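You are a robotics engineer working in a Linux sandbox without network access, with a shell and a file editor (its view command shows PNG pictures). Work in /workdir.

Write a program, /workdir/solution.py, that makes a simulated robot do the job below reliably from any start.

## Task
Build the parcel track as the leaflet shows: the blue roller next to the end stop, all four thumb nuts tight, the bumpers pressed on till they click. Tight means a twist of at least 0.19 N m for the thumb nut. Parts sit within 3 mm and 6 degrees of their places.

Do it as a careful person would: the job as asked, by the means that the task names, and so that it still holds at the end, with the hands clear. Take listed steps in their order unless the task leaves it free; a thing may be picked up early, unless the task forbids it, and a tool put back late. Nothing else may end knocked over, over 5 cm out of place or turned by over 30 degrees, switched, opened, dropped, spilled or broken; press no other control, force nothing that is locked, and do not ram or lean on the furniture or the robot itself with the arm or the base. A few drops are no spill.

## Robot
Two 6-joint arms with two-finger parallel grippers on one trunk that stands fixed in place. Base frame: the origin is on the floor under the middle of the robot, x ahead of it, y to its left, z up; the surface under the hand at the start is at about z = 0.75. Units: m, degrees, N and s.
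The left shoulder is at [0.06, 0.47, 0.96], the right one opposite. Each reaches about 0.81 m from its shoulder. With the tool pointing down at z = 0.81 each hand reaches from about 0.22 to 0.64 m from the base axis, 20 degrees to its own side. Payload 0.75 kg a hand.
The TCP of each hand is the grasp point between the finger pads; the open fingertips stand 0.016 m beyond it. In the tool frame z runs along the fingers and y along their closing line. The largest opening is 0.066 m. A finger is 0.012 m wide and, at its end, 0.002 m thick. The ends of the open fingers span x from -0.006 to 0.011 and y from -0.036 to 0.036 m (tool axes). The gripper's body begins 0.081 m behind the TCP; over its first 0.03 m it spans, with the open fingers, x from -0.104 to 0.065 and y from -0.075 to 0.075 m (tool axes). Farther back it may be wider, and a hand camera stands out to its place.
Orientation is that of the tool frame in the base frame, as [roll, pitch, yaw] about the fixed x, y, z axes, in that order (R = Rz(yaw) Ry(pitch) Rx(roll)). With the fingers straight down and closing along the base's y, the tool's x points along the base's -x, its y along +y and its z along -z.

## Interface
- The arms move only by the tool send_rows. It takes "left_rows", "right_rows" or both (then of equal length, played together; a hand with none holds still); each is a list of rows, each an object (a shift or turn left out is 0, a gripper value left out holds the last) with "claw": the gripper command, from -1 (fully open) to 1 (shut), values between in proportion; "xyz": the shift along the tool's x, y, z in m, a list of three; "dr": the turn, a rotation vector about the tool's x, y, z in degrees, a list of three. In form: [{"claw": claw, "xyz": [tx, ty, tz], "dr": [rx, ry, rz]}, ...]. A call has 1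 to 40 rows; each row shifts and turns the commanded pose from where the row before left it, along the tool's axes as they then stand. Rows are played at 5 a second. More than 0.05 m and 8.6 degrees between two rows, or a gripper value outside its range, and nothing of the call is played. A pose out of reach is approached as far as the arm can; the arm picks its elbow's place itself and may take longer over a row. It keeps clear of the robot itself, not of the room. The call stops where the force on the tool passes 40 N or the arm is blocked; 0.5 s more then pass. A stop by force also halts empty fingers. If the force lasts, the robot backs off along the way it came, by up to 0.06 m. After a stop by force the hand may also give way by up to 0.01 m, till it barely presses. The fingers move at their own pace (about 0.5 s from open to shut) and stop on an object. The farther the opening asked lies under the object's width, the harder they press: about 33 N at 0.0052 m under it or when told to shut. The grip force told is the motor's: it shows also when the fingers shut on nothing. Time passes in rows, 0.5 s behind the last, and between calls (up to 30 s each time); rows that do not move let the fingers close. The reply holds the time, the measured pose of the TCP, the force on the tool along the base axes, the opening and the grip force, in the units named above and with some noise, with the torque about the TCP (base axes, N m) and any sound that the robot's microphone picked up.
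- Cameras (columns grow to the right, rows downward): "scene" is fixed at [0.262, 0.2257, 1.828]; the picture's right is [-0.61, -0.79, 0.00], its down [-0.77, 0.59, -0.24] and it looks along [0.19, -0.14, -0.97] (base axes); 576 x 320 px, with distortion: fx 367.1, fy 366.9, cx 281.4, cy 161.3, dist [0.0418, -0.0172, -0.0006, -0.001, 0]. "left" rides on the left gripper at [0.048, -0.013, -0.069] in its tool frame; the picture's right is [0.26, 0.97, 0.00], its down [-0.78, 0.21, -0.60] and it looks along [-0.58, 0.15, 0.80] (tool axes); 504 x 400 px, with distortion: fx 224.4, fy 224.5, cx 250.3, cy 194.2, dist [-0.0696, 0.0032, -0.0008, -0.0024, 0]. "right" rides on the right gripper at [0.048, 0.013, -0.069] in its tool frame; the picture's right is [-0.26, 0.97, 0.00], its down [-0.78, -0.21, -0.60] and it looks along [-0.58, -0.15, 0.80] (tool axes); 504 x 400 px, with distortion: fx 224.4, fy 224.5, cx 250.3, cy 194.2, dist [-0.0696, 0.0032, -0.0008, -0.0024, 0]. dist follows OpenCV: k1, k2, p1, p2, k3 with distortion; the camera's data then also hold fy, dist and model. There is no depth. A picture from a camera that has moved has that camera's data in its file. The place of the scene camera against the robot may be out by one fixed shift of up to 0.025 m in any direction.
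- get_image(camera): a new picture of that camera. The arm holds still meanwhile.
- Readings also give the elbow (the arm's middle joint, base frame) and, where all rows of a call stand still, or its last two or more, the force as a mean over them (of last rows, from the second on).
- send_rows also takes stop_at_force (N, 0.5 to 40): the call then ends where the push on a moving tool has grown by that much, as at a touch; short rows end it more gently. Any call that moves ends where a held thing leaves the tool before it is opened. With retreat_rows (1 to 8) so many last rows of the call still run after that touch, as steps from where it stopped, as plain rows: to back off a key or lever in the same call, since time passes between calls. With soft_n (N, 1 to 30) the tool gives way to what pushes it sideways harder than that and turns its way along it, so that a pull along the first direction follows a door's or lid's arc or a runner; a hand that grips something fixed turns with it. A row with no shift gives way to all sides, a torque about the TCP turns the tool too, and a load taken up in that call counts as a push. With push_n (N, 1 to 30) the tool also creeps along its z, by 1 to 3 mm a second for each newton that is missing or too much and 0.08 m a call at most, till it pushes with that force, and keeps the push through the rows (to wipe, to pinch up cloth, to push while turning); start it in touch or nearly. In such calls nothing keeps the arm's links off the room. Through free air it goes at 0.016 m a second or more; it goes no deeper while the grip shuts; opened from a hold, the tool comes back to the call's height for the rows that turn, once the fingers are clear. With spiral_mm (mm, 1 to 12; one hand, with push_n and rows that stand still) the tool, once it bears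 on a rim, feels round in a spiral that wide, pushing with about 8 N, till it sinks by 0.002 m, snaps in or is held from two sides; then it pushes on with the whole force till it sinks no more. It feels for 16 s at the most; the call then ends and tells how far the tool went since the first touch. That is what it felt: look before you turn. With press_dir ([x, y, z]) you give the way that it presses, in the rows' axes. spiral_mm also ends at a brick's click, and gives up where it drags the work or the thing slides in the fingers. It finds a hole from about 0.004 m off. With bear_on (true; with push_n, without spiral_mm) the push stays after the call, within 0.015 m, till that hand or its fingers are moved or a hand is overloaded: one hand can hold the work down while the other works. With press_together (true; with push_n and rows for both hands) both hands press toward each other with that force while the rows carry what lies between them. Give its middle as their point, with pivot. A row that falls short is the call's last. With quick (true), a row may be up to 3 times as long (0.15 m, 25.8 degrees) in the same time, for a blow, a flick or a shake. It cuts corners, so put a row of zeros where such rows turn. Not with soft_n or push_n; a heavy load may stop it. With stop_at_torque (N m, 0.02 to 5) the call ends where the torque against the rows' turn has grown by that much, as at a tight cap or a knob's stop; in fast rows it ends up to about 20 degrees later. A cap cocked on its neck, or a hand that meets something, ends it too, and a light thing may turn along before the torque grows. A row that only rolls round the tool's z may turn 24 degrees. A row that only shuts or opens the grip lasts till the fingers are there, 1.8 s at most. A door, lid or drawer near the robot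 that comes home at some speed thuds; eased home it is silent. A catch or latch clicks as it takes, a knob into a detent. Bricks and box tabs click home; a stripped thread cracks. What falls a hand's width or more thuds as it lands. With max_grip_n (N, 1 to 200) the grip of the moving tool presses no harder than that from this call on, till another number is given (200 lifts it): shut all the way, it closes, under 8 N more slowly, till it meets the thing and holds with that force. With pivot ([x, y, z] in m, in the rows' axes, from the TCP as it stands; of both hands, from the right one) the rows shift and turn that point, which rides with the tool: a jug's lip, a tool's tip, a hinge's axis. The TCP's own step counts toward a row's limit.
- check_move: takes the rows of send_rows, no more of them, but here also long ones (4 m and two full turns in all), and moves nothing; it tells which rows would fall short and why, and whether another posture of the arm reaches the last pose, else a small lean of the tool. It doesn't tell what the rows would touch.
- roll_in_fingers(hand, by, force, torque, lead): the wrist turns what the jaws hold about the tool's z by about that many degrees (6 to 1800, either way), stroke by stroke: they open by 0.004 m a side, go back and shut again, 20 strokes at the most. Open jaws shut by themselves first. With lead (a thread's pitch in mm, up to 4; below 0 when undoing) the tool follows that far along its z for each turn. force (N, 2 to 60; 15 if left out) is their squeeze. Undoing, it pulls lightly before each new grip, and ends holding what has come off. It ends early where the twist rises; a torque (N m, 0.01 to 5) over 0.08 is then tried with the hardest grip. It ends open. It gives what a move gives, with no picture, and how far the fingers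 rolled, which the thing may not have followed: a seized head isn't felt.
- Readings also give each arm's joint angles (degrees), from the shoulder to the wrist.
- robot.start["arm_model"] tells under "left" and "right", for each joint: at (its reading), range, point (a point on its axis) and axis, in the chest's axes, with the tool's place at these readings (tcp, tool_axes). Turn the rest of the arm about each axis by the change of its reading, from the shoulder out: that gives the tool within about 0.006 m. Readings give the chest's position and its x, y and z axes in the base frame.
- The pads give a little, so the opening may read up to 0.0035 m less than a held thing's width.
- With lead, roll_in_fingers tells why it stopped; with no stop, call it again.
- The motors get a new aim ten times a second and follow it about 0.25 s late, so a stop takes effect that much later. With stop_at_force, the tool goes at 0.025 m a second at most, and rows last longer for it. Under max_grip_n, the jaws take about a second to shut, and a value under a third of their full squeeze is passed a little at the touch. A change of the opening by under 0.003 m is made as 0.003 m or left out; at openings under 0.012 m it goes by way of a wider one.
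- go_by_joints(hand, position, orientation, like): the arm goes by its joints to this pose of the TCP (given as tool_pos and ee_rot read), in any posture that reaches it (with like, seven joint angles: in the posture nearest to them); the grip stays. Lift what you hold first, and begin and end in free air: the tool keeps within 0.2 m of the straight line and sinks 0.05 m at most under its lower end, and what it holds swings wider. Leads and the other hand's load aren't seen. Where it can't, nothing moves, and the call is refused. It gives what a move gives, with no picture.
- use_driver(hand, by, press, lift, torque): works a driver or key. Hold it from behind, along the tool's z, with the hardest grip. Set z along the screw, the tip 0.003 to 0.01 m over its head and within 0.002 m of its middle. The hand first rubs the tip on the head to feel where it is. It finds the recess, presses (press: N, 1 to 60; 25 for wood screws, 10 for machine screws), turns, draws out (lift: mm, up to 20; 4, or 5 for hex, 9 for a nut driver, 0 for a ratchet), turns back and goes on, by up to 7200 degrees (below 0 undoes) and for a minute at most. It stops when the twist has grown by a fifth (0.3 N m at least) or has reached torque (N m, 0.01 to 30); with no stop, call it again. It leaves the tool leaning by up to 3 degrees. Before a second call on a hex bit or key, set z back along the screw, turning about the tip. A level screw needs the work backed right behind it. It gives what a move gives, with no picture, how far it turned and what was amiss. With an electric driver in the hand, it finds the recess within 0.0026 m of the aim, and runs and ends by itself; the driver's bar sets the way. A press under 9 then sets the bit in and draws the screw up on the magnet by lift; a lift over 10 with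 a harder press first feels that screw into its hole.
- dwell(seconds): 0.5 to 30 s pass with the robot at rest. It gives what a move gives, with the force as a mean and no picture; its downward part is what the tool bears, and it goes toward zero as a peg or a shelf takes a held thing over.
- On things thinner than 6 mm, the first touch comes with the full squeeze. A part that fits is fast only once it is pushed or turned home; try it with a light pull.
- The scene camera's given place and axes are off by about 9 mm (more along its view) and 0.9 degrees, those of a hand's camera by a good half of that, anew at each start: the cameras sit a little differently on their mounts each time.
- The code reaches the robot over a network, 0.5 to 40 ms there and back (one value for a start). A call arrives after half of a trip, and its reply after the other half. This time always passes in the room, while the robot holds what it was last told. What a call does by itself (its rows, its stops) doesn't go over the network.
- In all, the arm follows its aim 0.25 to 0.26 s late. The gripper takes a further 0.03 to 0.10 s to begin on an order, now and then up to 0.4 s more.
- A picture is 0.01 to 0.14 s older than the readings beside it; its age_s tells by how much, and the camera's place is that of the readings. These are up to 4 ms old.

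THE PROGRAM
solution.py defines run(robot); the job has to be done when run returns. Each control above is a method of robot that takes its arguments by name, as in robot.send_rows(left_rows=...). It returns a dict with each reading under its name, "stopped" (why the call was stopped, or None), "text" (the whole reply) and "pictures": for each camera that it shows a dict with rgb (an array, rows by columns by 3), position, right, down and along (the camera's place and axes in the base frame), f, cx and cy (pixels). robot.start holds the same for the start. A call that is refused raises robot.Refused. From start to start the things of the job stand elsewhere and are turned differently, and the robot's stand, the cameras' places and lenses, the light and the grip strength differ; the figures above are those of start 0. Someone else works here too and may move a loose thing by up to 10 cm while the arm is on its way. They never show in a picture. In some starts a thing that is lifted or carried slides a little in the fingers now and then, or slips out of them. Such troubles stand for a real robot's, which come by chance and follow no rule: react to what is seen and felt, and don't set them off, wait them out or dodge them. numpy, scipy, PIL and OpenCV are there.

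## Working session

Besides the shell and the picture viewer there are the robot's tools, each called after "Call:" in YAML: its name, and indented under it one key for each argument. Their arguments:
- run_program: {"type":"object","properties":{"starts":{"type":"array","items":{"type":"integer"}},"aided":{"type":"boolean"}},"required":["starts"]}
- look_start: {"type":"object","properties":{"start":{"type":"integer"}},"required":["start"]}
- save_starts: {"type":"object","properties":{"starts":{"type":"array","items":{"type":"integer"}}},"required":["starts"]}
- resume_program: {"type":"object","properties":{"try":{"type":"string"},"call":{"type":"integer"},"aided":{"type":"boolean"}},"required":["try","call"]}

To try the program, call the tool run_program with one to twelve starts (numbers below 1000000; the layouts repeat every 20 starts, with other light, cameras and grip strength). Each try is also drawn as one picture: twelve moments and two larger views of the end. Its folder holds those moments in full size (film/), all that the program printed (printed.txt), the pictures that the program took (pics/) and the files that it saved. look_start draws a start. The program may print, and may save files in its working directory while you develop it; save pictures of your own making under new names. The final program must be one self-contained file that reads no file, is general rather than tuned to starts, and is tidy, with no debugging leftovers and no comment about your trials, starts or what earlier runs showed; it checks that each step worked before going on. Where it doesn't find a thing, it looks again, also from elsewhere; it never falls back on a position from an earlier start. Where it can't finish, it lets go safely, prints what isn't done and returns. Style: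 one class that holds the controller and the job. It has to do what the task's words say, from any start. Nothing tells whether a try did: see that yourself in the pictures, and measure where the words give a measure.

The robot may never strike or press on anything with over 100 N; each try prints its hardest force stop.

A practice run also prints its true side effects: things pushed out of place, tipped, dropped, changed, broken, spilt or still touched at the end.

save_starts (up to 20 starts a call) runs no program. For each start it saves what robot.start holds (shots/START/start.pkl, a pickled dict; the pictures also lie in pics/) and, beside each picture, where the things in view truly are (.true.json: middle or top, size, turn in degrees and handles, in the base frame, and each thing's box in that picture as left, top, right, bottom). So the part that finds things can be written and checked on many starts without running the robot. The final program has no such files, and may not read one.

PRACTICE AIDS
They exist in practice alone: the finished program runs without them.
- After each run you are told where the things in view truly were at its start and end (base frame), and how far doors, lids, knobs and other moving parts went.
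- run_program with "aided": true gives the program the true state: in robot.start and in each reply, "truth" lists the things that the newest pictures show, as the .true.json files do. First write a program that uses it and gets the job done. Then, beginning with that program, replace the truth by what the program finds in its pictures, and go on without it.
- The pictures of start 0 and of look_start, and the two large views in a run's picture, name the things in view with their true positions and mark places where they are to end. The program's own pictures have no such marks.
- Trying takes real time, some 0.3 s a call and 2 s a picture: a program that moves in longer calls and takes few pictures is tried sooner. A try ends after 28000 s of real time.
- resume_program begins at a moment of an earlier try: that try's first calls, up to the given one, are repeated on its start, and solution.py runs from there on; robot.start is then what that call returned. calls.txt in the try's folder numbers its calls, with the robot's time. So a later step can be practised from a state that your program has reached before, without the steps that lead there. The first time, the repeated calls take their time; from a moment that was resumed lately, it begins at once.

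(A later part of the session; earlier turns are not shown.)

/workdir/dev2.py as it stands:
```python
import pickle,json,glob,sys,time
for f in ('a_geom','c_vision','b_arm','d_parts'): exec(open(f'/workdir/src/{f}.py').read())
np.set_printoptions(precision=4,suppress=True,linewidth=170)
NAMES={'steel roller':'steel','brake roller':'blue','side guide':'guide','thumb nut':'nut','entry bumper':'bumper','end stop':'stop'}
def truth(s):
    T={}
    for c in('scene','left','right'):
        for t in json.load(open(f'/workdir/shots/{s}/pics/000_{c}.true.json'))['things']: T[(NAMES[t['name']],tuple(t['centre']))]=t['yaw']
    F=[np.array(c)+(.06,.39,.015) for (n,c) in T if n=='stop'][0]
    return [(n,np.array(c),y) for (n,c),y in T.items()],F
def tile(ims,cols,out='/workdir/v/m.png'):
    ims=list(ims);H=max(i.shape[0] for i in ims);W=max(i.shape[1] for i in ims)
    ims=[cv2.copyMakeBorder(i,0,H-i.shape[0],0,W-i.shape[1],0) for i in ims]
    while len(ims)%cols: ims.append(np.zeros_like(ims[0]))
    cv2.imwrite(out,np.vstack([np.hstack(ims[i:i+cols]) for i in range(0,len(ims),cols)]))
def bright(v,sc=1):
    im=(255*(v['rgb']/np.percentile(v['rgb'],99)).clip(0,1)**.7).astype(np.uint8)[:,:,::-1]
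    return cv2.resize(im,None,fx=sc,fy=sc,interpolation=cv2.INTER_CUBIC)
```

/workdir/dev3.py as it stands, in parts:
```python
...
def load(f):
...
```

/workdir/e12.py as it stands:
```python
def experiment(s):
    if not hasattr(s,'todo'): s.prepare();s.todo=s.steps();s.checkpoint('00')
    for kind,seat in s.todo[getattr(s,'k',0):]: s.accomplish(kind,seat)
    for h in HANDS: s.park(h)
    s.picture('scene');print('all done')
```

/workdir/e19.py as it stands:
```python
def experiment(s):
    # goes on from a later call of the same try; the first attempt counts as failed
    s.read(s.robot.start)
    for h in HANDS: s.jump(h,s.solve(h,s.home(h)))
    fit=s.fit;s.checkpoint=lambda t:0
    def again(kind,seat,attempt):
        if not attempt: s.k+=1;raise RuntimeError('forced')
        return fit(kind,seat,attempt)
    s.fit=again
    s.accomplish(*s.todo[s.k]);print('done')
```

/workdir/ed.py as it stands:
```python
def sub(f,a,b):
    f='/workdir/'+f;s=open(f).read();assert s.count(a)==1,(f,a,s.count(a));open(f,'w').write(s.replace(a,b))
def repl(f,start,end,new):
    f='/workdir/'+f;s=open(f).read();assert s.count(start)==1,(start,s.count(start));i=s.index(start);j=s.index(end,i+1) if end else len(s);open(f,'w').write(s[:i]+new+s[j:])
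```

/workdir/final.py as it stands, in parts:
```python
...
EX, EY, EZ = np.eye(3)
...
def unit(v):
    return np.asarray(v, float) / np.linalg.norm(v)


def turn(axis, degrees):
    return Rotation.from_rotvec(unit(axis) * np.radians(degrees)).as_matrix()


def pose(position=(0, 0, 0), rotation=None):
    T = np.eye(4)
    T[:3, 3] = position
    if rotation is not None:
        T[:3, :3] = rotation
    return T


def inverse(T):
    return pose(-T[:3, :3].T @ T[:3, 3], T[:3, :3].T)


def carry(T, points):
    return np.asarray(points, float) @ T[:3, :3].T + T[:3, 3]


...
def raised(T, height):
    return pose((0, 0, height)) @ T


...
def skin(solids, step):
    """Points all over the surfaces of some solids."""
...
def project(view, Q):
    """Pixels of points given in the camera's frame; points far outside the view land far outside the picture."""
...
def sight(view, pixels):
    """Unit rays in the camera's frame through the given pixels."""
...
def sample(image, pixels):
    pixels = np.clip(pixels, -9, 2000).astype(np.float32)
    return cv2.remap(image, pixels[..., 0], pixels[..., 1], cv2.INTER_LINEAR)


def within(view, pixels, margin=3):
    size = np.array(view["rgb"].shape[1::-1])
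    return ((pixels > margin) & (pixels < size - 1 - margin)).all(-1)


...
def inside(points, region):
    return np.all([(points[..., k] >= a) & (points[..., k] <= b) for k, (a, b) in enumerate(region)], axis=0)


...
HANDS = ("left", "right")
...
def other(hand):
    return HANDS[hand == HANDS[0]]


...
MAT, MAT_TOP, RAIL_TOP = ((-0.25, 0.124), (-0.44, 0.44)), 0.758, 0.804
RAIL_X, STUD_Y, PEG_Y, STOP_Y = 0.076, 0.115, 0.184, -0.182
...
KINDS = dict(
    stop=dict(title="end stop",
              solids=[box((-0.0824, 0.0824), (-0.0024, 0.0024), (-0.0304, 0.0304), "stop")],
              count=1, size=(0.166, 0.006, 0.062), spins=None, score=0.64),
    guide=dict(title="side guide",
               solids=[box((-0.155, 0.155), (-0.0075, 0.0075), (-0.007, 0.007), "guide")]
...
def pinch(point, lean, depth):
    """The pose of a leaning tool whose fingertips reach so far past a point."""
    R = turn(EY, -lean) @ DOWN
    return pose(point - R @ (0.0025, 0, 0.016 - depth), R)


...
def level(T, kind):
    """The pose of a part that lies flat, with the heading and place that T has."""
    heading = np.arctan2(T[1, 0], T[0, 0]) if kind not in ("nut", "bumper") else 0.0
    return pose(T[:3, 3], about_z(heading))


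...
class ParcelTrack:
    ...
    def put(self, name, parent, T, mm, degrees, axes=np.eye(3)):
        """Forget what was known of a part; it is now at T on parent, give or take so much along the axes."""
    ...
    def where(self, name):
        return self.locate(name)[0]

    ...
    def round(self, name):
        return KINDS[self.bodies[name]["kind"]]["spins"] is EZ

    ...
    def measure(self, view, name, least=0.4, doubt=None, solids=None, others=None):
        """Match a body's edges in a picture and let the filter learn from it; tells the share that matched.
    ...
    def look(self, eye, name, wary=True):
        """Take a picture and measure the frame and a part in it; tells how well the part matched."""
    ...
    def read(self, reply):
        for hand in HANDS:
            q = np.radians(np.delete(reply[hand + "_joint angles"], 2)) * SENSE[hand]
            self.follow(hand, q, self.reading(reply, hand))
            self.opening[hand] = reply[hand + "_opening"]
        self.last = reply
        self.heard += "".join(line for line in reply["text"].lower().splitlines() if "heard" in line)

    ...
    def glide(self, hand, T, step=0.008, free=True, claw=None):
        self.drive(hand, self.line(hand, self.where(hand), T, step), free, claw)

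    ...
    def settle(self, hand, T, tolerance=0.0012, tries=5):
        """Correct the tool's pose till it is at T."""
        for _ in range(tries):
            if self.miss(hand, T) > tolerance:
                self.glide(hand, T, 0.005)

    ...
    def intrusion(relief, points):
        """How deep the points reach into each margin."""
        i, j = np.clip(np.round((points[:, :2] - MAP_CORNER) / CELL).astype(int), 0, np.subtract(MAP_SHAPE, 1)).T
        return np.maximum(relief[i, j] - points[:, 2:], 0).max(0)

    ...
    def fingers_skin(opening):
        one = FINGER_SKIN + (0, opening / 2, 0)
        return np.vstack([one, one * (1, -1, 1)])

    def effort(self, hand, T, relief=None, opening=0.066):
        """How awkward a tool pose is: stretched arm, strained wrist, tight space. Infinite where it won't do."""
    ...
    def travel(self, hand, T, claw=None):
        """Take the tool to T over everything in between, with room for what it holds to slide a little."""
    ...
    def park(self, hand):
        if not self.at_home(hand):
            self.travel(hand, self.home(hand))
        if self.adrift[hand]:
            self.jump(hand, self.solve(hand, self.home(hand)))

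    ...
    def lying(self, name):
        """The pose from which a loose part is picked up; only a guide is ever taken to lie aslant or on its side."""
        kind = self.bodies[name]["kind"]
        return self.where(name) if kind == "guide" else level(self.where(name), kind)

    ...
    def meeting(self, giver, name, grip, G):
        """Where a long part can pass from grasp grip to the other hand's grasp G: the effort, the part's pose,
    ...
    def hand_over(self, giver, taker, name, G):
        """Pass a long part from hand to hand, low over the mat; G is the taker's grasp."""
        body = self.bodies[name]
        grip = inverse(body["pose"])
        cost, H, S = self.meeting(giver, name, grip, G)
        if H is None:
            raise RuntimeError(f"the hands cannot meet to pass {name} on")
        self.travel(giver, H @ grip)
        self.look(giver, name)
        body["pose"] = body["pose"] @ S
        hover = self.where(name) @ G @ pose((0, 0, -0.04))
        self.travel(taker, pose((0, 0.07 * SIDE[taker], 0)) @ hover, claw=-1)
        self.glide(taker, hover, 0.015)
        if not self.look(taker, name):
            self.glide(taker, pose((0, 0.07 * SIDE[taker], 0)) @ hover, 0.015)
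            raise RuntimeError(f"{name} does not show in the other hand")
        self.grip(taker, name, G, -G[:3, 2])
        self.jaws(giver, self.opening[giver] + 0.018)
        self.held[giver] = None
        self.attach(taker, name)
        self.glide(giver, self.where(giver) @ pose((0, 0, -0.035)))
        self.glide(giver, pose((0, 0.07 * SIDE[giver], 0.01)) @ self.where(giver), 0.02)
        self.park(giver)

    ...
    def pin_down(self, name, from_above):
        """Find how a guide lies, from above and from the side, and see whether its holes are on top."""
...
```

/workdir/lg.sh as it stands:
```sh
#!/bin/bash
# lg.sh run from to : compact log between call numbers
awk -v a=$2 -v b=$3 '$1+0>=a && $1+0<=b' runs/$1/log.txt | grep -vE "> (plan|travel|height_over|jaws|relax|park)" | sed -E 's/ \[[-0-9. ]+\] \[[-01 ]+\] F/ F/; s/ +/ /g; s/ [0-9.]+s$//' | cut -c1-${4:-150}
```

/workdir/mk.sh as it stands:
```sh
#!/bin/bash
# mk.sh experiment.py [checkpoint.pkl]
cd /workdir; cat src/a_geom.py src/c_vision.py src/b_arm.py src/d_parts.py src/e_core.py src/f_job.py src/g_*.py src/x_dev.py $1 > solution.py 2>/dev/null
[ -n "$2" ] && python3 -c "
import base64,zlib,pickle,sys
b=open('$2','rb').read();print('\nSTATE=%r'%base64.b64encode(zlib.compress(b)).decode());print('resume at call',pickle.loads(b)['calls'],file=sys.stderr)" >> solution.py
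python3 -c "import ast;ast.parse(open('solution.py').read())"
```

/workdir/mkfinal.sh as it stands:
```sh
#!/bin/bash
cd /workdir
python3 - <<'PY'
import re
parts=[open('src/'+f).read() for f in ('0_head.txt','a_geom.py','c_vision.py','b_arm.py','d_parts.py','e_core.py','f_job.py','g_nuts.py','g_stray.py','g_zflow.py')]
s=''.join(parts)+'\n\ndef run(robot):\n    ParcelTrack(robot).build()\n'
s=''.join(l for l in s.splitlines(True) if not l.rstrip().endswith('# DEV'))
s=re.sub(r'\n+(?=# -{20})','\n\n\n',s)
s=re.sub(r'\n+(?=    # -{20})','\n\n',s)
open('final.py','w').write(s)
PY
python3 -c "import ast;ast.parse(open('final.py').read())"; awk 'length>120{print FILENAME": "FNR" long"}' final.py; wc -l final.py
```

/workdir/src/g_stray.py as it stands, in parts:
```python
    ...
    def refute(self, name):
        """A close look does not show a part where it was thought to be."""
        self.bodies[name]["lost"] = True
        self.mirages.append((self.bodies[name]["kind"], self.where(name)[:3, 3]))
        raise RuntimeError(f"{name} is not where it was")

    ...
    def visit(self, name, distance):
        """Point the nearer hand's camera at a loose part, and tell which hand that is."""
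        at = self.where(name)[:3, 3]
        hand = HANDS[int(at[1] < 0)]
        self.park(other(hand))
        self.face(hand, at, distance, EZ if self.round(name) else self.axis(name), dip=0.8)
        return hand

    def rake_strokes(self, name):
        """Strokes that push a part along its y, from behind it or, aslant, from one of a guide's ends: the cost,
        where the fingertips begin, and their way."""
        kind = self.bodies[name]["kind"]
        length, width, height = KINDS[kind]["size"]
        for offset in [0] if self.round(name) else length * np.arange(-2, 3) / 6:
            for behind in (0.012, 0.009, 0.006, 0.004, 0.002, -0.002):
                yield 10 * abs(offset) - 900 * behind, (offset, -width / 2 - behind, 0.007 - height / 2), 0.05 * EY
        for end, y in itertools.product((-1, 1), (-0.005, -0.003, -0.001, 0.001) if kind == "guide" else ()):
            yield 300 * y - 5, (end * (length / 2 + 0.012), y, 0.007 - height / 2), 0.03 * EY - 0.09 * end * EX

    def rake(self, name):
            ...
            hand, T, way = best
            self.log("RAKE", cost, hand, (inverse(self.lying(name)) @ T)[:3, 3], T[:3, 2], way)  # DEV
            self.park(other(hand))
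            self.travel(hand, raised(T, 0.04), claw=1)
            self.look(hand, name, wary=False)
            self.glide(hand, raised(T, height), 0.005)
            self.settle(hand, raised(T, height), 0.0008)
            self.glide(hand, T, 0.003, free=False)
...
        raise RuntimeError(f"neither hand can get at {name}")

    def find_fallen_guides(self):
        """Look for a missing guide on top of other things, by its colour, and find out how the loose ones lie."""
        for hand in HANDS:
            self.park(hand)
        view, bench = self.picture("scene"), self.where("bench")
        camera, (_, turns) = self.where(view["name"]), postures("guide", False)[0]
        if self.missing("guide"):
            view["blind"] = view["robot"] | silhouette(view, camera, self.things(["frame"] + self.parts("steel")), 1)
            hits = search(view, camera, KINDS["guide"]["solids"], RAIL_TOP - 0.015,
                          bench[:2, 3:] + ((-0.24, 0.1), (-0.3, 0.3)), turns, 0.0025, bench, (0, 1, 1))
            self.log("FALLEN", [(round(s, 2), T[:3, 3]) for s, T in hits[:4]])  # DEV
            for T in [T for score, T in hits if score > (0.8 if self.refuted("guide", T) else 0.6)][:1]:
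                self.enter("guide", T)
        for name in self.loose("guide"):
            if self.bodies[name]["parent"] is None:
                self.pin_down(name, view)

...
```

```bash
cd /workdir && ./lg.sh 047_start190 290 400 230 | grep -E "HOLES|RAKE|FAIL|DONE|hand_over|plan|STEP"
```

```text
297 611 STEP 10 guide [-0.076 0. 0.007] 1
300 623 HOLES [0, np.float32(0.34737283), np.float32(0.26410472)] [0.362 0.0663 0.765 ] [0. 0. 1.] {'centre': [0.364, 0.065, 0.765], 'yaw': -90.0, 'tilt': 0, 'foot_top_z': [0.758, 0.772]}
300 623 plan 4.0 grasp [-46. 0. 13.] tool z [ 0. 0.34 -0.94] q [ 53. 44. 70. 15. 50. -48.]
300 623 plan 4.0 grasp [-46. 0. 13.] tool z [-0. -0.34 -0.94] q [-42. 28. 98. -25. 41. 66.]
302 627 RAKE -2.178225087109621 right [-0.1645 0.0036 0.0148] [ 0.4226 -0.0019 -0.9063] [-0.0296 0.0901 0. ]
314 661 FAIL 10 guide neither hand can get at guide 2 ['fit_long', 'fetch', 'rake']
321 674 STEP 10 guide [-0.076 0. 0.007] 2
324 686 HOLES [0, np.float32(0.3378458), np.float32(0.24247396)] [0.3604 0.1337 0.765 ] [0. 0. 1.] {'centre': [0.363, 0.133, 0.765], 'yaw': -93.0, 'tilt': 0, 'foot_top_z': [0.758, 0.772]}
324 686 plan 4.0 grasp [-46. 0. 13.] tool z [ 0. 0.34 -0.94] q [ 53. 44. 70. 15. 50. -48.]
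324 686 plan 4.0 grasp [-46. 0. 13.] tool z [-0. -0.34 -0.94] q [-42. 28. 98. -25. 41. 66.]
326 690 RAKE -4.464496023966315 left [ 0.1645 -0.0052 0.016 ] [ 0. 0. -1.] [-0.0341 -0.0885 0. ]
332 711 FAIL 10 guide neither hand can get at guide 2 ['fit_long', 'fetch', 'rake']
340 724 STEP 10 guide [-0.076 0. 0.007] 3
343 737 HOLES [0, np.float32(0.34058732), np.float32(0.25052783)] [0.3579 0.1169 0.765 ] [0. 0. 1.] {'centre': [0.36, 0.116, 0.765], 'yaw': -92.0, 'tilt': 0, 'foot_top_z': [0.758, 0.772]}
343 737 plan 4.0 grasp [-46. 0. 13.] tool z [ 0. 0.34 -0.94] q [ 53. 44. 70. 15. 50. -48.]
343 737 plan 4.0 grasp [-46. 0. 13.] tool z [-0. -0.34 -0.94] q [-42. 28. 98. -25. 41. 66.]
345 741 RAKE -4.1633297487754755 left [ 0.1695 -0.0052 0.0158] [ 0. 0. -1.] [-0.0329 -0.089 0. ]
351 762 FAIL 10 guide neither hand can get at guide 2 ['fit_long', 'fetch', 'rake']
359 773 STEP 10 guide [-0.076 0. 0.007] 4
362 786 HOLES [0, np.float32(0.2974646), np.float32(0.20317057)] [0.3574 0.1117 0.765 ] [0. 0. 1.] {'centre': [0.36, 0.111, 0.765], 'yaw': -92.0, 'tilt': 0, 'foot_top_z': [0.758, 0.772]}
362 786 plan 4.0 grasp [-46. 0. 13.] tool z [-0. 0.34 -0.94] q [ 53. 44. 70. 15. 50. -48.]
362 786 plan 4.0 grasp [-46. 0. 13.] tool z [-0. -0.34 -0.94] q [-42. 28. 98. -25. 41. 66.]
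364 790 RAKE -3.748511620332371 left [ 0.1695 -0.0052 0.0157] [ 0. 0. -1.] [-0.0325 -0.0891 0. ]
375 814 FAIL 10 guide neither hand can get at guide 2 ['fit_long', 'fetch', 'rake']
383 826 STEP 10 guide [-0.076 0. 0.007] 5
386 838 HOLES [0, np.float32(0.33967897), np.float32(0.20811029)] [0.3573 0.1115 0.765 ] [0. 0. 1.] {'centre': [0.36, 0.111, 0.765], 'yaw': -92.0, 'tilt': 0, 'foot_top_z': [0.758, 0.772]}
386 838 plan 4.0 grasp [-46. 0. 13.] tool z [-0. 0.34 -0.94] q [ 53. 44. 70. 15. 50. -48.]
386 838 plan 4.0 grasp [-46. 0. 13.] tool z [-0. -0.34 -0.94] q [-42. 28. 98. -25. 41. 66.]
388 842 RAKE -3.748711046182419 left [ 0.1695 -0.0052 0.0158] [ 0. 0. -1.] [-0.0325 -0.0891 0. ]
394 862 FAIL 10 guide neither hand can get at guide 2 ['fit_long', 'fetch', 'rake']
```

```bash
cd /workdir && ./lg.sh 047_start190 326 334 200 | grep -E "drive|TEXT|RAKE"; grep -c "passed\|force" runs/047_start190/log.txt
python3 - <<'E'
f='src/g_stray.py'
s=open(f).read()
a=s.index('    def rake_strokes(self, name):');b=s.index('    def find_fallen_guides')
new='''    def rake_strokes(self, name, U, relief):
        """Strokes that get a part at U out of a tight spot: the cost, the tool's first pose, and its way. The part
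        is pushed from behind or, where the fingertips don't fit behind a guide, lengthwise past the frame's end."""
        kind, mat = self.bodies[name]["kind"], inverse(self.where("bench")) @ U
        length, width, height = KINDS[kind]["size"]
        footprint = skin(KINDS[kind]["solids"], 0.005) * (1, 1, 0) + (0, 0, 0.0125 - height / 2)
        crowding = sum(self.intrusion(relief, carry(U, footprint + y * EY)).any() for y in np.arange(8) * 0.01)
        if crowding > 5 or not inside(carry(mat, footprint + 0.05 * EY), MAT).all():
            return
        for heading in (0, 180):
            ahead = turn(EZ, heading) @ EX
            strokes = [(10 * abs(offset) - 900 * behind, (offset, -width / 2 - behind, 0), 0.05 * EY, (0, 20, 40))
                       for offset in ([0] if self.round(name) else length * np.arange(-3, 4) * 0.15)
                       for behind in (0.012, 0.009, 0.006, 0.004, 0.002, -0.002)]
            spine = footprint * (1, 0.3, 1) + 0.11 * ahead
            if kind == "guide" and not self.intrusion(relief, carry(U, spine))[0]:
                strokes += [(300 * abs(y) - 2 - 10 * abs(carry(mat, 0.11 * ahead)[1]),
                             y * EY - (length / 2 + 0.012) * ahead, 0.12 * ahead, (20, 40)) for y in (0, 0.002)]
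            for (cost, tips, way, leans), roll in itertools.product(strokes, (0, 10, 20, 25)):
                start = U @ pose(tips + (0.007 - height / 2) * EZ, turn(EX, -roll) @ turn(EZ, heading))
                for lean in leans:
                    yield cost + crowding + roll / 20 + lean / 40, start @ pinch(np.zeros(3), lean, 0), U[:3, :3] @ way

    def rake(self, name):
        """Push a part that lies too tight for a grip into the open with the shut fingertips.
        The step fails all the same, so that it is begun anew."""
        if not self.look(self.visit(name, 0.17), name):
            self.refute(name)
        relief, here = self.relief([name]), level(self.where(name), "frame")
        options = [(cost + self.effort(hand, T, relief, 0), hand, T, way)
                   for yaw in range(0, 360, 30 if self.round(name) else 180)
                   for cost, T, way in self.rake_strokes(name, here @ pose(rotation=turn(EZ, yaw)), relief)
                   for hand in HANDS if self.bodies[name]["kind"] != "stop"]
        for cost, hand, T, way in sorted(options, key=rating):
            if np.isfinite(cost) and all(np.isfinite(self.effort(hand, pose(share * way) @ T, relief, 0))
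                                         for share in np.linspace(0, 1, 16)):
                self.log("RAKE", cost, hand, (inverse(self.lying(name)) @ T)[:3, 3], T[:3, 2], way)  # DEV
                self.park(other(hand))
                self.travel(hand, raised(T, 0.04), claw=1)
                self.look(hand, name, wary=False)
                self.glide(hand, raised(T, 0.016), 0.005)
                self.settle(hand, raised(T, 0.016), 0.0008)
                self.glide(hand, T, 0.003, free=False)
                self.glide(hand, pose(way) @ T, 0.003)
                self.glide(hand, raised(pose(way - 0.008 * unit(way)) @ T, 0.05), 0.008)
                break
        raise RuntimeError(f"neither hand can get at {name}")

'''
new=new.replace('self.glide(hand, pose(way) @ T, 0.003)\n','self.glide(hand, pose(way) @ T, 0.003, free=False)\n')
new=new.replace('''                self.glide(hand, raised(T, 0.016), 0.005)
                self.settle(hand, raised(T, 0.016), 0.0008)
''','''                self.glide(hand, over, 0.005)
                self.settle(hand, over, 0.0008)
''').replace('''                self.park(other(hand))
                self.travel(hand, raised(T, 0.04), claw=1)
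''','''                over = raised(T, KINDS[kind]["size"][2])
                self.park(other(hand))
                self.travel(hand, raised(T, 0.04), claw=1)
''').replace('''        relief, here = self.relief([name]), level(self.where(name), "frame")
''','''        kind, relief, here = self.bodies[name]["kind"], self.relief([name]), level(self.where(name), "frame")
''').replace('if self.bodies[name]["kind"] != "stop"]','if kind != "stop"]')
open(f,'w').write(s[:a]+new+s[b:])
E
./mkfinal.sh; cat > t104.py <<'E'
from dev3 import *
class Done(Exception): pass
for f in ('046_start190/v114','041_start162/v138','047_start190/v%s'%sys.argv[1]):
    s,v=load('runs/%s.pkl'%f);name='guide 2';s.held=dict.fromkeys(HANDS);s.measure(v,'frame');s.measure(v,name)
    print(f,np.round((inverse(s.where('frame'))@s.where(name))[:3,3],4))
    s.look=lambda *a,**k:1;s.visit=lambda *a:'left'
    def log(*a): print(*a);raise Done
    s.log=log;t=time.time()
    try: s.rake(name)
    except Done: pass
    except RuntimeError as e: print(e)
    print(time.time()-t)
E
grep -B1 RAKE runs/047_start190/log.txt | grep -oE "v[0-9]{3}" | tr '\n' ' '; ls runs/047_start190/*.pkl | wc -l
```

```text
326 690 RAKE -4.464496023966315 left [ 0.1645 -0.0052 0.016 ] [ 0. 0. -1.] [-0.0341 -0.0885 0. ]
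327 698 drive l 30 [0.8 -0.4 0.7|0.0 0.0 0.0] F [0.4, -0.3, 3.3]
329 701 drive l 6 [0.3 0.2 0.5|-0.0 0.1 -0.2] F [0.7, 0.0, 3.6]
330 703 drive l 5 [-0.5 0.4 0.0|-0.1 0.1 -0.0] F [1.6, -0.8, 3.3]
331 703 TEXT send_rows ['stops so far: 1, the hardest at 40 N', 'stopped in row 25 (left hand): the force on the tool passed its limit at 40 N (the readings are from after the stop); the commanded pos
331 708 drive l 32 [23.4 68.8 -0.5|2.0 1.2 5.8] F [1.8, -0.7, -0.4]
332 708 TEXT send_rows ['stops so far: 1, the hardest at 40 N'] None
332 711 drive l 11 [-0.0 -0.1 5.1|-0.4 -0.6 -0.1] F [1.1, 0.9, -4.6]
333 711 TEXT send_rows ['stops so far: 1, the hardest at 40 N'] None
334 712 TEXT send_rows ['stops so far: 1, the hardest at 40 N'] None
7
2155 final.py
v114 v119 v124 v129 v134 v139 v144 v149 40
```

```bash
cd /workdir && python3 t104.py 119 && ./mk.sh e19.py runs/045_start190/ck_09.pkl
```

```text
046_start190/v114 [-0.0957  0.0056 -0.039 ]
RAKE 5.051023872217739 left [ 0.044   0.0145 -0.0013] [ 0.4226 -0.002  -0.9063] [-0.05    0.0002  0.    ]
0.4905543327331543
041_start162/v138 [-0.0925  0.0037 -0.0389]
neither hand can get at guide 2
0.4181554317474365
047_start190/v119 [-0.0973  0.0729 -0.0391]
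RAKE -6.479827355477947 left [ 0.1426 -0.0197  0.0157] [-0.0158 -0.3417 -0.9397] [-0.0499  0.0023  0.    ]
0.46482205390930176resume at call 290
```

```bash
cd /workdir && cat > t105.py <<'E'
from dev3 import *
for f in ('046_start190/v114','041_start162/v138'):
    s,v=load('runs/%s.pkl'%f);name='guide 2';s.held=dict.fromkeys(HANDS);s.measure(v,'frame');s.measure(v,name)
    relief, here = s.relief([name]), level(s.where(name), "frame")
    for yaw in (0,180):
        for cost,T,way in s.rake_strokes(name, here @ pose(rotation=turn(EZ, yaw)), relief):
            if abs(way[1])>.1:
                for h in HANDS:
                    e=[s.effort(h,pose(k*way)@T,relief,0) for k in (0,.5,1)];e0=[s.effort(h,pose(k*way)@T,None,0) for k in (0,.5,1)]
                    if np.isfinite(e0[0]) and abs(T[0,2])>.3: print(h,round(cost,1),np.round(way,2),np.round(T[:3,2],2),np.round(e,1),np.round(e0,1),s.intrusion(relief,carry(T,s.fingers_skin(0)))[0])
E
python3 t105.py
```

```text
right 0.4 [-0.    0.12  0.  ] [ 0.32  0.34 -0.88] [inf inf inf] [2.2 1.8 1. ] 0.03042537007844326
right 1.1 [-0.    0.12  0.  ] [ 0.32  0.64 -0.69] [inf inf inf] [3.2 3.3 3.3] 0.036020718513140926
right 1.0 [-0.    0.12  0.  ] [ 0.32  0.34 -0.88] [inf 4.2 3.4] [2.2 1.8 1.1] 0.01658346780237685
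right 1.7 [-0.    0.12  0.  ] [ 0.32  0.64 -0.69] [inf inf inf] [3.3 3.3 3.3] 0.025948647921944512
```

```bash
cd /workdir && python3 - <<'E'
f='src/g_stray.py'
s=open(f).read()
a=s.index('        for heading in (0, 180):\n            ahead');b=s.index('    def rake(self')
new='''        strokes = [(10 * abs(offset) - 900 * behind, (offset, -width / 2 - behind, 0), 0.05 * EY, (0, -20, 20, -40, 40))
                   for offset in ([0] if self.round(name) else length * np.arange(-3, 4) * 0.15)
                   for behind in (0.012, 0.009, 0.006, 0.004, 0.002, -0.002, -0.004)]
        for ahead in (EX, -EX) if kind == "guide" else ():
            if not self.intrusion(relief, carry(U, footprint * (1, 0.3, 1) + 0.11 * ahead))[0]:
                strokes += [(300 * y - 2 - 10 * abs(carry(mat, 0.11 * ahead)[1]), y * EY - (length / 2 + 0.012) * ahead,
                             0.12 * ahead, ahead[0] * np.array([15, 25])) for y in (0, 0.002, 0.004)]
        for (cost, tips, way, leans), roll in itertools.product(strokes, (0, 10, 20, 25, 30)):
            for lean, heading in itertools.product(leans, (0, 180)):
                T = pose(tips + (0.007 - height / 2) * EZ, turn(EX, -roll) @ turn(EY, -lean) @ turn(EZ, heading))
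                yield cost + crowding + roll / 20 + abs(lean) / 40, U @ T @ pinch(np.zeros(3), 0, 0), U[:3, :3] @ way

'''
open(f,'w').write(s[:a]+new+s[b:])
E
./mkfinal.sh; python3 t104.py 119; python3 t105.py
```

```text
2153 final.py
046_start190/v114 [-0.0957  0.0056 -0.039 ]
RAKE 2.6926218740847316 right [-0.1687  0.014  -0.008 ] [ 0.4842  0.2565 -0.8365] [0.0006 0.12   0.    ]
1.0455322265625
041_start162/v138 [-0.0925  0.0037 -0.0389]
RAKE 3.3879707871051994 right [-0.1736  0.0141 -0.0068] [ 0.3302  0.259  -0.9077] [-0.0001  0.12    0.    ]
0.932492733001709
047_start190/v119 [-0.0973  0.0729 -0.0391]
RAKE -6.606619606818931 left [ 0.1473 -0.0197  0.014 ] [-0.0158 -0.3417 -0.9397] [-0.0499  0.0023  0.    ]
1.0465278625488281
right -0.8 [0.   0.12 0.  ] [ 0.33  0.26 -0.91] [5.  1.7 0.7] [2.6 1.3 0.3] 0.0
right -0.5 [0.   0.12 0.  ] [ 0.41  0.26 -0.88] [3.4 1.8 0.7] [3.  1.6 0.5] 0.0
right -0.3 [0.   0.12 0.  ] [ 0.48  0.26 -0.84] [3.  1.8 0.8] [2.8 1.6 0.6] 0.0
right -0.3 [0.   0.12 0.  ] [ 0.48  0.26 -0.84] [4.4 inf inf] [4.3 inf inf] 0.0
right -0.2 [0.   0.12 0.  ] [ 0.33  0.26 -0.91] [3.  1.4 0.5] [2.6 1.3 0.3] 0.0
right 0.1 [0.   0.12 0.  ] [ 0.41  0.26 -0.88] [3.1 1.8 0.7] [3.  1.6 0.5] 0.0
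right 0.3 [0.   0.12 0.  ] [ 0.48  0.26 -0.84] [3.  1.8 0.8] [2.7 1.6 0.6] 0.0
right 0.3 [0.   0.12 0.  ] [ 0.48  0.26 -0.84] [4.4 inf inf] [4.2 inf inf] 0.0
right 0.4 [0.   0.12 0.  ] [ 0.33  0.26 -0.91] [2.8 1.4 0.5] [2.6 1.3 0.3] 0.0
right 0.7 [0.   0.12 0.  ] [ 0.41  0.26 -0.88] [3.1 1.8 0.7] [3.  1.6 0.5] 0.0
right 0.9 [0.   0.12 0.  ] [ 0.48  0.26 -0.84] [2.9 1.8 0.8] [2.7 1.6 0.6] 0.0
right 0.9 [0.   0.12 0.  ] [ 0.48  0.26 -0.84] [4.3 inf inf] [4.2 inf inf] 0.0
right 0.2 [-0.    0.12  0.  ] [ 0.33  0.26 -0.91] [inf 3.6 2.9] [1.8 1.2 0.5] 0.02966284695286614
right 0.2 [-0.    0.12  0.  ] [ 0.33  0.26 -0.91] [4.5 2.7 2.7] [2.1 1.7 1.3] 0.0
right 0.5 [-0.    0.12  0.  ] [ 0.31  0.42 -0.85] [inf inf inf] [2.2 2.1 1.6] 0.033557116060989434
right 0.5 [-0.    0.12  0.  ] [ 0.31  0.42 -0.85] [inf 3.6 inf] [2.1 2.2 1.9] 0.013861596095422257
right 0.5 [-0.    0.12  0.  ] [ 0.41  0.26 -0.88] [5.8 2.7 1.6] [3.4 2.3 1.2] 0.0
right 0.7 [-0.    0.12  0.  ] [ 0.38  0.42 -0.82] [inf inf 5.5] [3.9 inf 3.1] 0.03087018844686995
right 0.7 [-0.    0.12  0.  ] [ 0.38  0.42 -0.82] [5.8 inf 7.8] [3.4 inf 3.4] 0.0
right 0.8 [-0.    0.12  0.  ] [ 0.33  0.26 -0.91] [inf 1.6 0.9] [1.9 1.2 0.5] 0.01119556310784553
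right 0.8 [-0.    0.12  0.  ] [ 0.33  0.26 -0.91] [2.6 2.  1.4] [2.2 1.7 1.3] 0.0
right 1.1 [-0.    0.12  0.  ] [ 0.31  0.42 -0.85] [inf 4.6 4.1] [2.3 2.2 1.7] 0.020435226650062144
right 1.1 [-0.    0.12  0.  ] [ 0.31  0.42 -0.85] [2.5 3.6 inf] [2.1 2.2 1.9] 0.0
right 1.1 [-0.    0.12  0.  ] [ 0.41  0.26 -0.88] [3.9 2.5 1.4] [3.5 2.4 1.2] 0.0
right 1.3 [-0.    0.12  0.  ] [ 0.38  0.42 -0.82] [6.4 inf 3.5] [4.  inf 3.1] 0.0
right 1.3 [-0.    0.12  0.  ] [ 0.38  0.42 -0.82] [3.9 inf 7.6] [3.5 inf 3.4] 0.0
right 1.4 [-0.    0.12  0.  ] [ 0.33  0.26 -0.91] [4.3 1.6 0.9] [1.9 1.2 0.5] 0.0
right 1.4 [-0.    0.12  0.  ] [ 0.33  0.26 -0.91] [2.3 1.9 1.4] [2.2 1.8 1.3] 0.0
right 1.7 [-0.    0.12  0.  ] [ 0.31  0.42 -0.85] [inf 2.6 2.1] [2.3 2.2 1.7] 0.006982777450851296
right 1.7 [-0.    0.12  0.  ] [ 0.31  0.42 -0.85] [2.5 3.4 inf] [2.1 2.3 2. ] 0.0
right 1.9 [-0.    0.12  0.  ] [ 0.38  0.42 -0.82] [4.4 inf 3.4] [4.  inf 3.2] 0.0
right 1.9 [-0.    0.12  0.  ] [ 0.38  0.42 -0.82] [3.7 inf 4.7] [3.5 inf 3.5] 0.0
```

```bash
cd /workdir && ./mk.sh e19.py runs/045_start190/ck_09.pkl
```

```text
resume at call 290
```

Call:
resume_program:
  try: "045_start190"
  call: 304
  aided: true

```text
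start 190: the program ran to its end; ended at 784 s after 81 calls; force stops 0; side effects: none; picture: runs/048_start190/film.png
truly, at the start (base frame, m): steel roller middle [0.449, 0.395, 0.771], turned 0.0 degrees; steel roller middle [0.245, 0.395, 0.771], turned 0.0 degrees; steel roller middle [0.5, 0.395, 0.771], turned 0.0 degrees; steel roller middle [0.296, 0.395, 0.771], turned 0.0 degrees; steel roller middle [0.551, 0.395, 0.771], turned 0.0 degrees; steel roller middle [0.398, 0.395, 0.771], turned 0.0 degrees; brake roller middle [0.347, 0.395, 0.771], turned 0.0 degrees; end stop middle [0.4, -0.33, 0.789], turned -90.0 degrees; side guide middle [0.322, 0.05, 0.765], turned -90.0 degrees; side guide middle [0.247, 0.03, 0.765], turned -88.0 degrees; entry bumper middle [0.515, -0.2, 0.769], turned -90.0 degrees; thumb nut middle [0.43, -0.2, 0.767], turned -90.0 degrees; thumb nut middle [0.43, -0.262, 0.767], turned -90.0 degrees; entry bumper middle [0.518, -0.31, 0.769], turned 176.0 degrees; thumb nut middle [0.355, -0.2, 0.767], turned -90.0 degrees; thumb nut middle [0.272, -0.288, 0.767], turned 25.0 degrees
truly, at the end (base frame, m): steel roller middle [0.461, 0.106, 0.796], turned -90.0 degrees; steel roller middle [0.459, 0.014, 0.796], turned -90.0 degrees; steel roller middle [0.459, 0.152, 0.796], turned -90.0 degrees; steel roller middle [0.462, -0.032, 0.796], turned -90.0 degrees; steel roller middle [0.46, 0.198, 0.796], turned -90.0 degrees; steel roller middle [0.46, 0.06, 0.796], turned -90.0 degrees; brake roller middle [0.459, -0.079, 0.796], turned -90.0 degrees; end stop middle [0.46, -0.122, 0.809], turned -90.0 degrees; side guide middle [0.536, 0.059, 0.811], turned -90.0 degrees; side guide middle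 [0.384, 0.059, 0.811], turned -90.0 degrees; entry bumper middle [0.515, -0.2, 0.769], turned -90.0 degrees; thumb nut middle [0.43, -0.2, 0.767], turned -90.0 degrees; thumb nut middle [0.43, -0.262, 0.767], turned -90.0 degrees; entry bumper middle [0.518, -0.31, 0.769], turned 176.0 degrees; thumb nut middle [0.355, -0.2, 0.767], turned -90.0 degrees; thumb nut middle [0.272, -0.288, 0.767], turned 25.0 degrees
done
```

```bash
cd /workdir && ./lg.sh 048_start190 290 500 230 | grep -E "HOLES|RAKE|FAIL|DONE|hand_over|STEP|TEXT" | sed 's/np.float32//g'
```

```text
297 611 STEP 10 guide [-0.076 0. 0.007] 1
300 624 HOLES [0, (0.35206798), (0.25435632)] [0.3619 0.0663 0.765 ] [0. 0. 1.] {'centre': [0.364, 0.065, 0.765], 'yaw': -90.0, 'tilt': 0, 'foot_top_z': [0.758, 0.772]}
302 628 RAKE 2.7070716423215604 right [-0.1687 0.0079 0.0142] [ 0.4842 0.2565 -0.8365] [0.0006 0.12 0. ]
312 661 FAIL 10 guide neither hand can get at guide 2 ['fit_long', 'fetch', 'rake']
319 674 STEP 10 guide [-0.076 0. 0.007] 2
322 686 HOLES [0, (0.35673925), (0.21396062)] [0.3619 0.178 0.765 ] [0. 0. 1.] {'centre': [0.364, 0.177, 0.765], 'yaw': -89.0, 'tilt': 0, 'foot_top_z': [0.758, 0.772]}
324 690 RAKE -8.364982405705723 left [ 0.137 -0.0197 0.0158] [ 0. 0. -1.] [-0.05 -0.0005 0. ]
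334 712 FAIL 10 guide neither hand can get at guide 2 ['fit_long', 'fetch', 'rake']
341 724 STEP 10 guide [-0.076 0. 0.007] 3
344 735 HOLES [0, (0.336609), (0.23453596)] [0.3454 0.1763 0.765 ] [0. 0. 1.] {'centre': [0.347, 0.175, 0.765], 'yaw': -82.0, 'tilt': 0, 'foot_top_z': [0.758, 0.772]}
371 784 DONE guide 2 {'centre': [0.384, 0.059, 0.811], 'yaw': -90.0, 'tilt': 0, 'foot_top_z': [0.804, 0.818]}
```

```bash
cd /workdir && rm -rf src_bak13 && cp -r src src_bak13 && ./mk.sh e12.py && (OMP_NUM_THREADS=1 timeout 300 python3 fake.py 13 2>&1 | tail -3); ./mkfinal.sh && cp final.py solution.py && sed -n 1,110p solution.py; grep -nE "DEV|self\.log|self\.tru|pickle|open\(|^class |print\(|start[ s][0-9]|trial" solution.py; python3 -m pyflakes solution.py 2>&1 | head
```

```text
all done
13 cpu 34 sim 1999 923
2153 final.py
"""Builds the parcel track in the leaflet's order: steel rollers, blue roller, end stop, side guides, nuts, bumpers.

The parts and the frame are found in the cameras' pictures and followed there while they are handled. Each step is
checked by sight, feel or sound, and is tried anew after a fresh look round if it has not worked. Units: m, N, s.
"""

import itertools

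import cv2
import numpy as np
from scipy.linalg import block_diag
from scipy.spatial import ConvexHull
from scipy.spatial.transform import Rotation

EX, EY, EZ = np.eye(3)


def rating(option):
    """Options are compared by the cost or score that they begin with."""
    return option[0]


# ---------------------------------------------------------------- rigid motions

def unit(v):
    return np.asarray(v, float) / np.linalg.norm(v)


def turn(axis, degrees):
    return Rotation.from_rotvec(unit(axis) * np.radians(degrees)).as_matrix()


def pose(position=(0, 0, 0), rotation=None):
    T = np.eye(4)
    T[:3, 3] = position
    if rotation is not None:
        T[:3, :3] = rotation
    return T


def inverse(T):
    return pose(-T[:3, :3].T @ T[:3, 3], T[:3, :3].T)


def carry(T, points):
    return np.asarray(points, float) @ T[:3, :3].T + T[:3, 3]


def rotvec(R):
    return Rotation.from_matrix(R).as_rotvec()


def motion(twist, centre=(0, 0, 0)):
    """The motion that turns by twist[3:] (rad) about centre and then shifts by twist[:3]."""
    R = Rotation.from_rotvec(twist[3:]).as_matrix()
    return pose(twist[:3] + np.asarray(centre) - R @ np.asarray(centre), R)


def difference(A, B):
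    """The twist about B's origin that takes pose B to pose A."""
    return np.r_[A[:3, 3] - B[:3, 3], rotvec(A[:3, :3] @ B[:3, :3].T)]


def lever(arm):
    """Maps a twist about one point to the same twist about a point that lies arm away."""
    L = np.eye(6)
    L[:3, 3:] = np.cross(np.eye(3), arm).T
    return L


def raised(T, height):
    return pose((0, 0, height)) @ T


def beside(attempt):
    """Small level shifts that wind outward from no shift at all."""
    return 0.0006 * np.sqrt(attempt) * np.array([np.cos(2.4 * attempt), np.sin(2.4 * attempt)])


def spread(mm, degrees, axes=np.eye(3)):
    """Covariance of a twist from its standard deviations along and about the given axes."""
    C = np.zeros((6, 6))
    C[:3, :3] = axes @ np.diag((np.ones(3) * mm / 1000) ** 2) @ axes.T
    C[3:, 3:] = axes @ np.diag(np.radians(np.ones(3) * degrees) ** 2) @ axes.T
    return C


# ---------------------------------------------------------------- shapes

def polyhedron(corners, paint, edges=True, step=0.003):
    """A convex solid: its planes, and points with directions along its edges."""
    corners = np.asarray(corners, float)
    planes = np.unique(np.round(ConvexHull(corners).equations, 7) + 0.0, axis=0)
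    on = np.abs(corners @ planes[:, :3].T + planes[:, 3]) < 1e-6
    points, tangents = [np.zeros((0, 3))], [np.zeros((0, 3))]
    for i, j in itertools.combinations(range(len(corners)), 2):
        if edges and (on[i] & on[j]).sum() >= 2:
            span = corners[j] - corners[i]
            n = max(1, round(np.linalg.norm(span) / step))
            points.append(corners[i] + np.outer((np.arange(n) + 0.5) / n, span))
            tangents.append(np.tile(unit(span), (n, 1)))
    return dict(planes=planes, tube=None, paint=paint, points=np.vstack(points), tangents=np.vstack(tangents),
                hull=corners)


def box(xs, ys, zs, paint, **options):
    return polyhedron(list(itertools.product(xs, ys, zs)), paint, **options)


def cylinder(a, b, radius, paint, rims=(0, 1), sides=True, step=0.003):
726:class ParcelTrack:
2141:            print(f"Stopped: {trouble}.")
2145:            print(f"The hands are not clear: {trouble}.")
2149:                print(f"Not fitted: {missing} x {shape['title']}.")
python3.13: No module named pyflakes
```

```bash
cd /workdir && python3 - <<'E'
import ast,re,builtins
src=open('solution.py').read();t=ast.parse(src)
defs=[n.name for n in ast.walk(t) if isinstance(n,ast.FunctionDef)]
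consts=[x.id for n in t.body if isinstance(n,ast.Assign) for tg in n.targets for x in ast.walk(tg) if isinstance(x,ast.Name)]
for d in defs+consts:
    if len(re.findall(r'\b%s\b'%d,src))<2: print('unused',d)
cls=[n for n in t.body if isinstance(n,ast.ClassDef)][0]
meth={n.name for n in cls.body if isinstance(n,ast.FunctionDef)}
attrs={n.attr for n in ast.walk(cls) if isinstance(n,ast.Attribute) and isinstance(n.value,ast.Name) and n.value.id=='self' and isinstance(n.ctx,ast.Store)}
used={n.attr for n in ast.walk(cls) if isinstance(n,ast.Attribute) and isinstance(n.value,ast.Name) and n.value.id=='self'}
print('undefined attrs',used-meth-attrs)
names={n.id for n in ast.walk(t) if isinstance(n,ast.Name) and isinstance(n.ctx,ast.Load)}
bound={n.id for n in ast.walk(t) if isinstance(n,ast.Name) and isinstance(n.ctx,ast.Store)}|{a.arg for a in ast.walk(t) if isinstance(a,ast.arg)}|set(defs)|set(dir(builtins))|{(a.asname or a.name) for n in ast.walk(t) if isinstance(n,(ast.Import,ast.ImportFrom)) for a in n.names}|{cls.name,'trouble'}
print('undefined names',names-bound)
for f in ast.walk(t):
    if isinstance(f,ast.FunctionDef):
        st={n.id for n in ast.walk(f) if isinstance(n,ast.Name) and isinstance(n.ctx,ast.Store)}|{a.arg for a in f.args.args}
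        ld={n.id for n in ast.walk(f) if isinstance(n,ast.Name) and isinstance(n.ctx,ast.Load)}
        u=st-ld-{'_','self'}
        if u: print(f.name,'unused locals',u)
E
sed -n '/def pin_down/,/# ---/p' solution.py; cat fake.py | tail -15
```

```text
unused run
unused __init__
undefined attrs set()
undefined names set()
hand_over unused locals {'cost'}
    def pin_down(self, name, from_above):
        """Find how a guide lies, from above and from the side, and see whether its holes are on top."""
        T, eye = level(self.where(name), "guide"), self.where(from_above["name"])[:3, 3]
        T[:3, 3] += (eye - T[:3, 3]) * (RAIL_TOP - 0.015 - T[2, 3]) / (eye[2] - T[2, 3])
        self.put(name, None, T, (7, 7, 18), (7, 7, 3), T[:3, :3])
        self.measure(from_above, name)
        view = self.picture(self.visit(name, 0.2))
        self.measure(view, "frame")
        body, rolled, counts = self.bodies[name], [], []
        for roll in (0, -18, 18, -36, 36):
            body["pose"] = (rolled or [body["pose"]])[0] @ pose(rotation=turn(EX, roll))
            self.measure(view, name, least=np.inf)
            rolled.append(body["pose"])
            counts.append(view["fit"]["count"] * (1 - abs(roll) / 360))
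        body["pose"] = rolled[np.argmax(counts)]
        if not self.measure(view, name):
            self.refute(name)
        T, flat = self.where(name), MAT_TOP + KINDS["guide"]["size"][2] / 2
        if T[2, 3] < flat + 0.004:
            T = pose((*T[:2, 3], flat), level(T, "guide")[:3, :3])
        shades = [0]
        for x in (-STUD_Y, STUD_Y):
            patch = np.stack(np.meshgrid(x + np.linspace(-0.014, 0.014, 29), (-0.002, 0, 0.002), 0.007), -1)[:, :, 0]
            pixels = project(view, carry(inverse(self.where(view["name"])) @ T, patch))
            if within(view, pixels).all() and not sample(view["robot"].astype(np.float32), pixels).any():
                brightness = sample(view["rgb"].sum(2), pixels).mean(0)
                shades.append(brightness.min() / np.percentile(brightness, 70))
        self.put(name, None, T @ pose(rotation=turn(EX, 90 * (max(shades) > 0.7))), (1.5, 1.5, 1), 0.6)

    # ------------------------------------------------------------ the job
    g=s.glide
    def glide(h,T,*a,**k):
        if abs(T[2,3]-s.where(h)[2,3]-.005)>1e-9: g(h,T,*a,**k)
    s.glide=glide
    def press(*a): s.heard+='click'
    s.stand_up=lambda n:0;s.comes_up=lambda h:False;s.press=press;s.confirm=lambda h,n,seat:s.bodies[n].update(fitted=True)
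    s.twist=lambda h:.4*any(s.bodies[n].get('turned',0)>2170 and np.linalg.norm(s.where(n)[:3,3]-s.where(h)[:3,3])<.04 for n in s.parts('nut'))
if __name__=='__main__':
  for n in sys.argv[1:]:
    s=setup(int(n));stub(s);s.logf=open('/tmp/fk/log%s.txt'%n,'w');s.survey=s.let_go=lambda *a:1/0
    t=time.time()
    try: s.todo=s.steps();experiment(s)
    except Exception as e:
        import traceback;print(traceback.format_exc()[-900:] if not isinstance(e,ZeroDivisionError) else 'failed step %d'%s.k)
    print(n,'cpu %.0f'%(time.time()-t),'sim %.0f'%s.last['clock'],s.calls,flush=True)
```

```bash
cd /workdir && python3 - <<'E'
from ed import *
sub('src/f_job.py','        cost, H, S = self.meeting(giver, name, grip, G)','        _, H, S = self.meeting(giver, name, grip, G)')
f='src/g_stray.py'
s=open(f).read()
a=s.index('        body, rolled, counts = ')
s=s[:a]+'''        body, options = self.bodies[name], []
        unrolled = body["pose"]
        for roll in (0, -18, 18, -36, 36):
            body["pose"] = unrolled @ pose(rotation=turn(EX, roll))
            self.measure(view, name, least=np.inf)
            options.append((view["fit"]["count"] * (1 - abs(roll) / 360), body["pose"]))
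        body["pose"] = max(options, key=rating)[1]
        if not self.measure(view, name):
            self.refute(name)
        T, flat = self.where(name), MAT_TOP + KINDS["guide"]["size"][2] / 2
        if T[2, 3] < flat + 0.004:
            T = pose((*T[:2, 3], flat), level(T, "guide")[:3, :3])
        self.log("HOLES", self.shows_holes(view, T), T[:3, 3], T[2, :3], self.tru(name))  # DEV
        self.put(name, None, T @ pose(rotation=turn(EX, 0 if self.shows_holes(view, T) else 90)), (1.5, 1.5, 1), 0.6)

    def shows_holes(self, view, T):
        """Whether the top of a guide at T has a dark spot wherever a hole should be in sight."""
        for x in (-STUD_Y, STUD_Y):
            patch = np.stack(np.meshgrid(x + np.linspace(-0.014, 0.014, 29), (-0.002, 0, 0.002), 0.007), -1)[:, :, 0]
            pixels = project(view, carry(inverse(self.where(view["name"])) @ T, patch))
            if within(view, pixels).all() and not sample(view["robot"].astype(np.float32), pixels).any():
                brightness = sample(view["rgb"].sum(2), pixels).mean(0)
                if brightness.min() > 0.7 * np.percentile(brightness, 70):
                    return False
        return True
'''
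open(f,'w').write(s)
sub(f,'"""Find how a guide lies, from above and from the side, and see whether its holes are on top."""','"""Find how a guide lies, from above and from the side; with no holes on top it lies on its side."""')
E
cat > t106.py <<'E'
from dev3 import *
for a,b in (('046_start190/v112','046_start190/v113'),('041_start162/v136','041_start162/v137'),('041_start162/v128','041_start162/v129')):
    s0,v0=load('runs/%s.pkl'%a);s,v=load('runs/%s.pkl'%b);name='guide 2'
    s.picture=lambda e:v;s.visit=lambda *a:0;s.log=lambda *a:print(*a);s.tru=lambda n:[t['tilt'] for t in s.truth if t['name']=='side guide']
    s.bodies[name]['pose']=s0.where(name);v0['grippers']=[]
    s.pin_down(name,v0);print(np.round(s.where(name)[2,:3],2))
E
python3 t106.py; ./mkfinal.sh && cp final.py solution.py && rm -rf src_bak13 && cp -r src src_bak13 && grep -c DEV solution.py; tail -32 solution.py; md5sum solution.py
```

```text
HOLES True [0.362  0.0662 0.765 ] [0. 0. 1.] [0, 0]
[0. 0. 1.]
HOLES False [ 0.5138 -0.0356  0.765 ] [0. 0. 1.] [0, 90]
[0. 1. 0.]
2157 final.py
0
            if not name or not self.holds(hand, name):
                if name:
                    self.held[hand], self.bodies[name]["lost"] = None, True
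                self.jaws(hand, self.opening[hand] + 0.01)
            elif low and self.round(name) and not self.comes_up(hand):
                self.release(hand, name, "frame", pose(self.where(name)[:3, 3]))
                low = False
            if low:
                self.glide(hand, raised(self.where(hand), 0.035), 0.006)
            if self.held[hand]:
                self.set_down(hand, name)
            self.park(hand)

    def build(self):
        try:
            self.prepare()
            for kind, seat in self.steps():
                self.accomplish(kind, seat)
        except self.troubles as trouble:
            print(f"Stopped: {trouble}.")
        try:
            self.let_go()
        except self.troubles as trouble:
            print(f"The hands are not clear: {trouble}.")
        for kind, shape in KINDS.items():
            missing = shape["count"] - len(self.parts(kind)) + len(self.loose(kind))
            if missing:
                print(f"Not fitted: {missing} x {shape['title']}.")


def run(robot):
    ParcelTrack(robot).build()
af79320c77c5a5a9f96a307cb806f0ba  solution.py
Traceback (most recent call last):
  File "/workdir/t106.py", line 6, in <module>
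    s.pin_down(name,v0);print(np.round(s.where(name)[2,:3],2))
    ~~~~~~~~~~^^^^^^^^^
  File "<string>", line 2026, in pin_down
  File "<string>", line 1932, in refute
AttributeError: 'ParcelTrack' object has no attribute 'mirages'
```

```bash
cd /workdir && sed -i "s/s.bodies\[name\]\['pose'\]=s0.where(name);/s.mirages=[];/" t106.py && python3 t106.py
```

```text
HOLES True [0.362  0.0661 0.765 ] [0. 0. 1.] [0, 0]
[0. 0. 1.]
HOLES False [ 0.5138 -0.0356  0.765 ] [0. 0. 1.] [0, 90]
[0. 1. 0.]
HOLES True [ 0.4976 -0.0659  0.8051] [-0.2215 -0.4194  0.8804] [0, 26]
[-0.22 -0.42  0.88]
```

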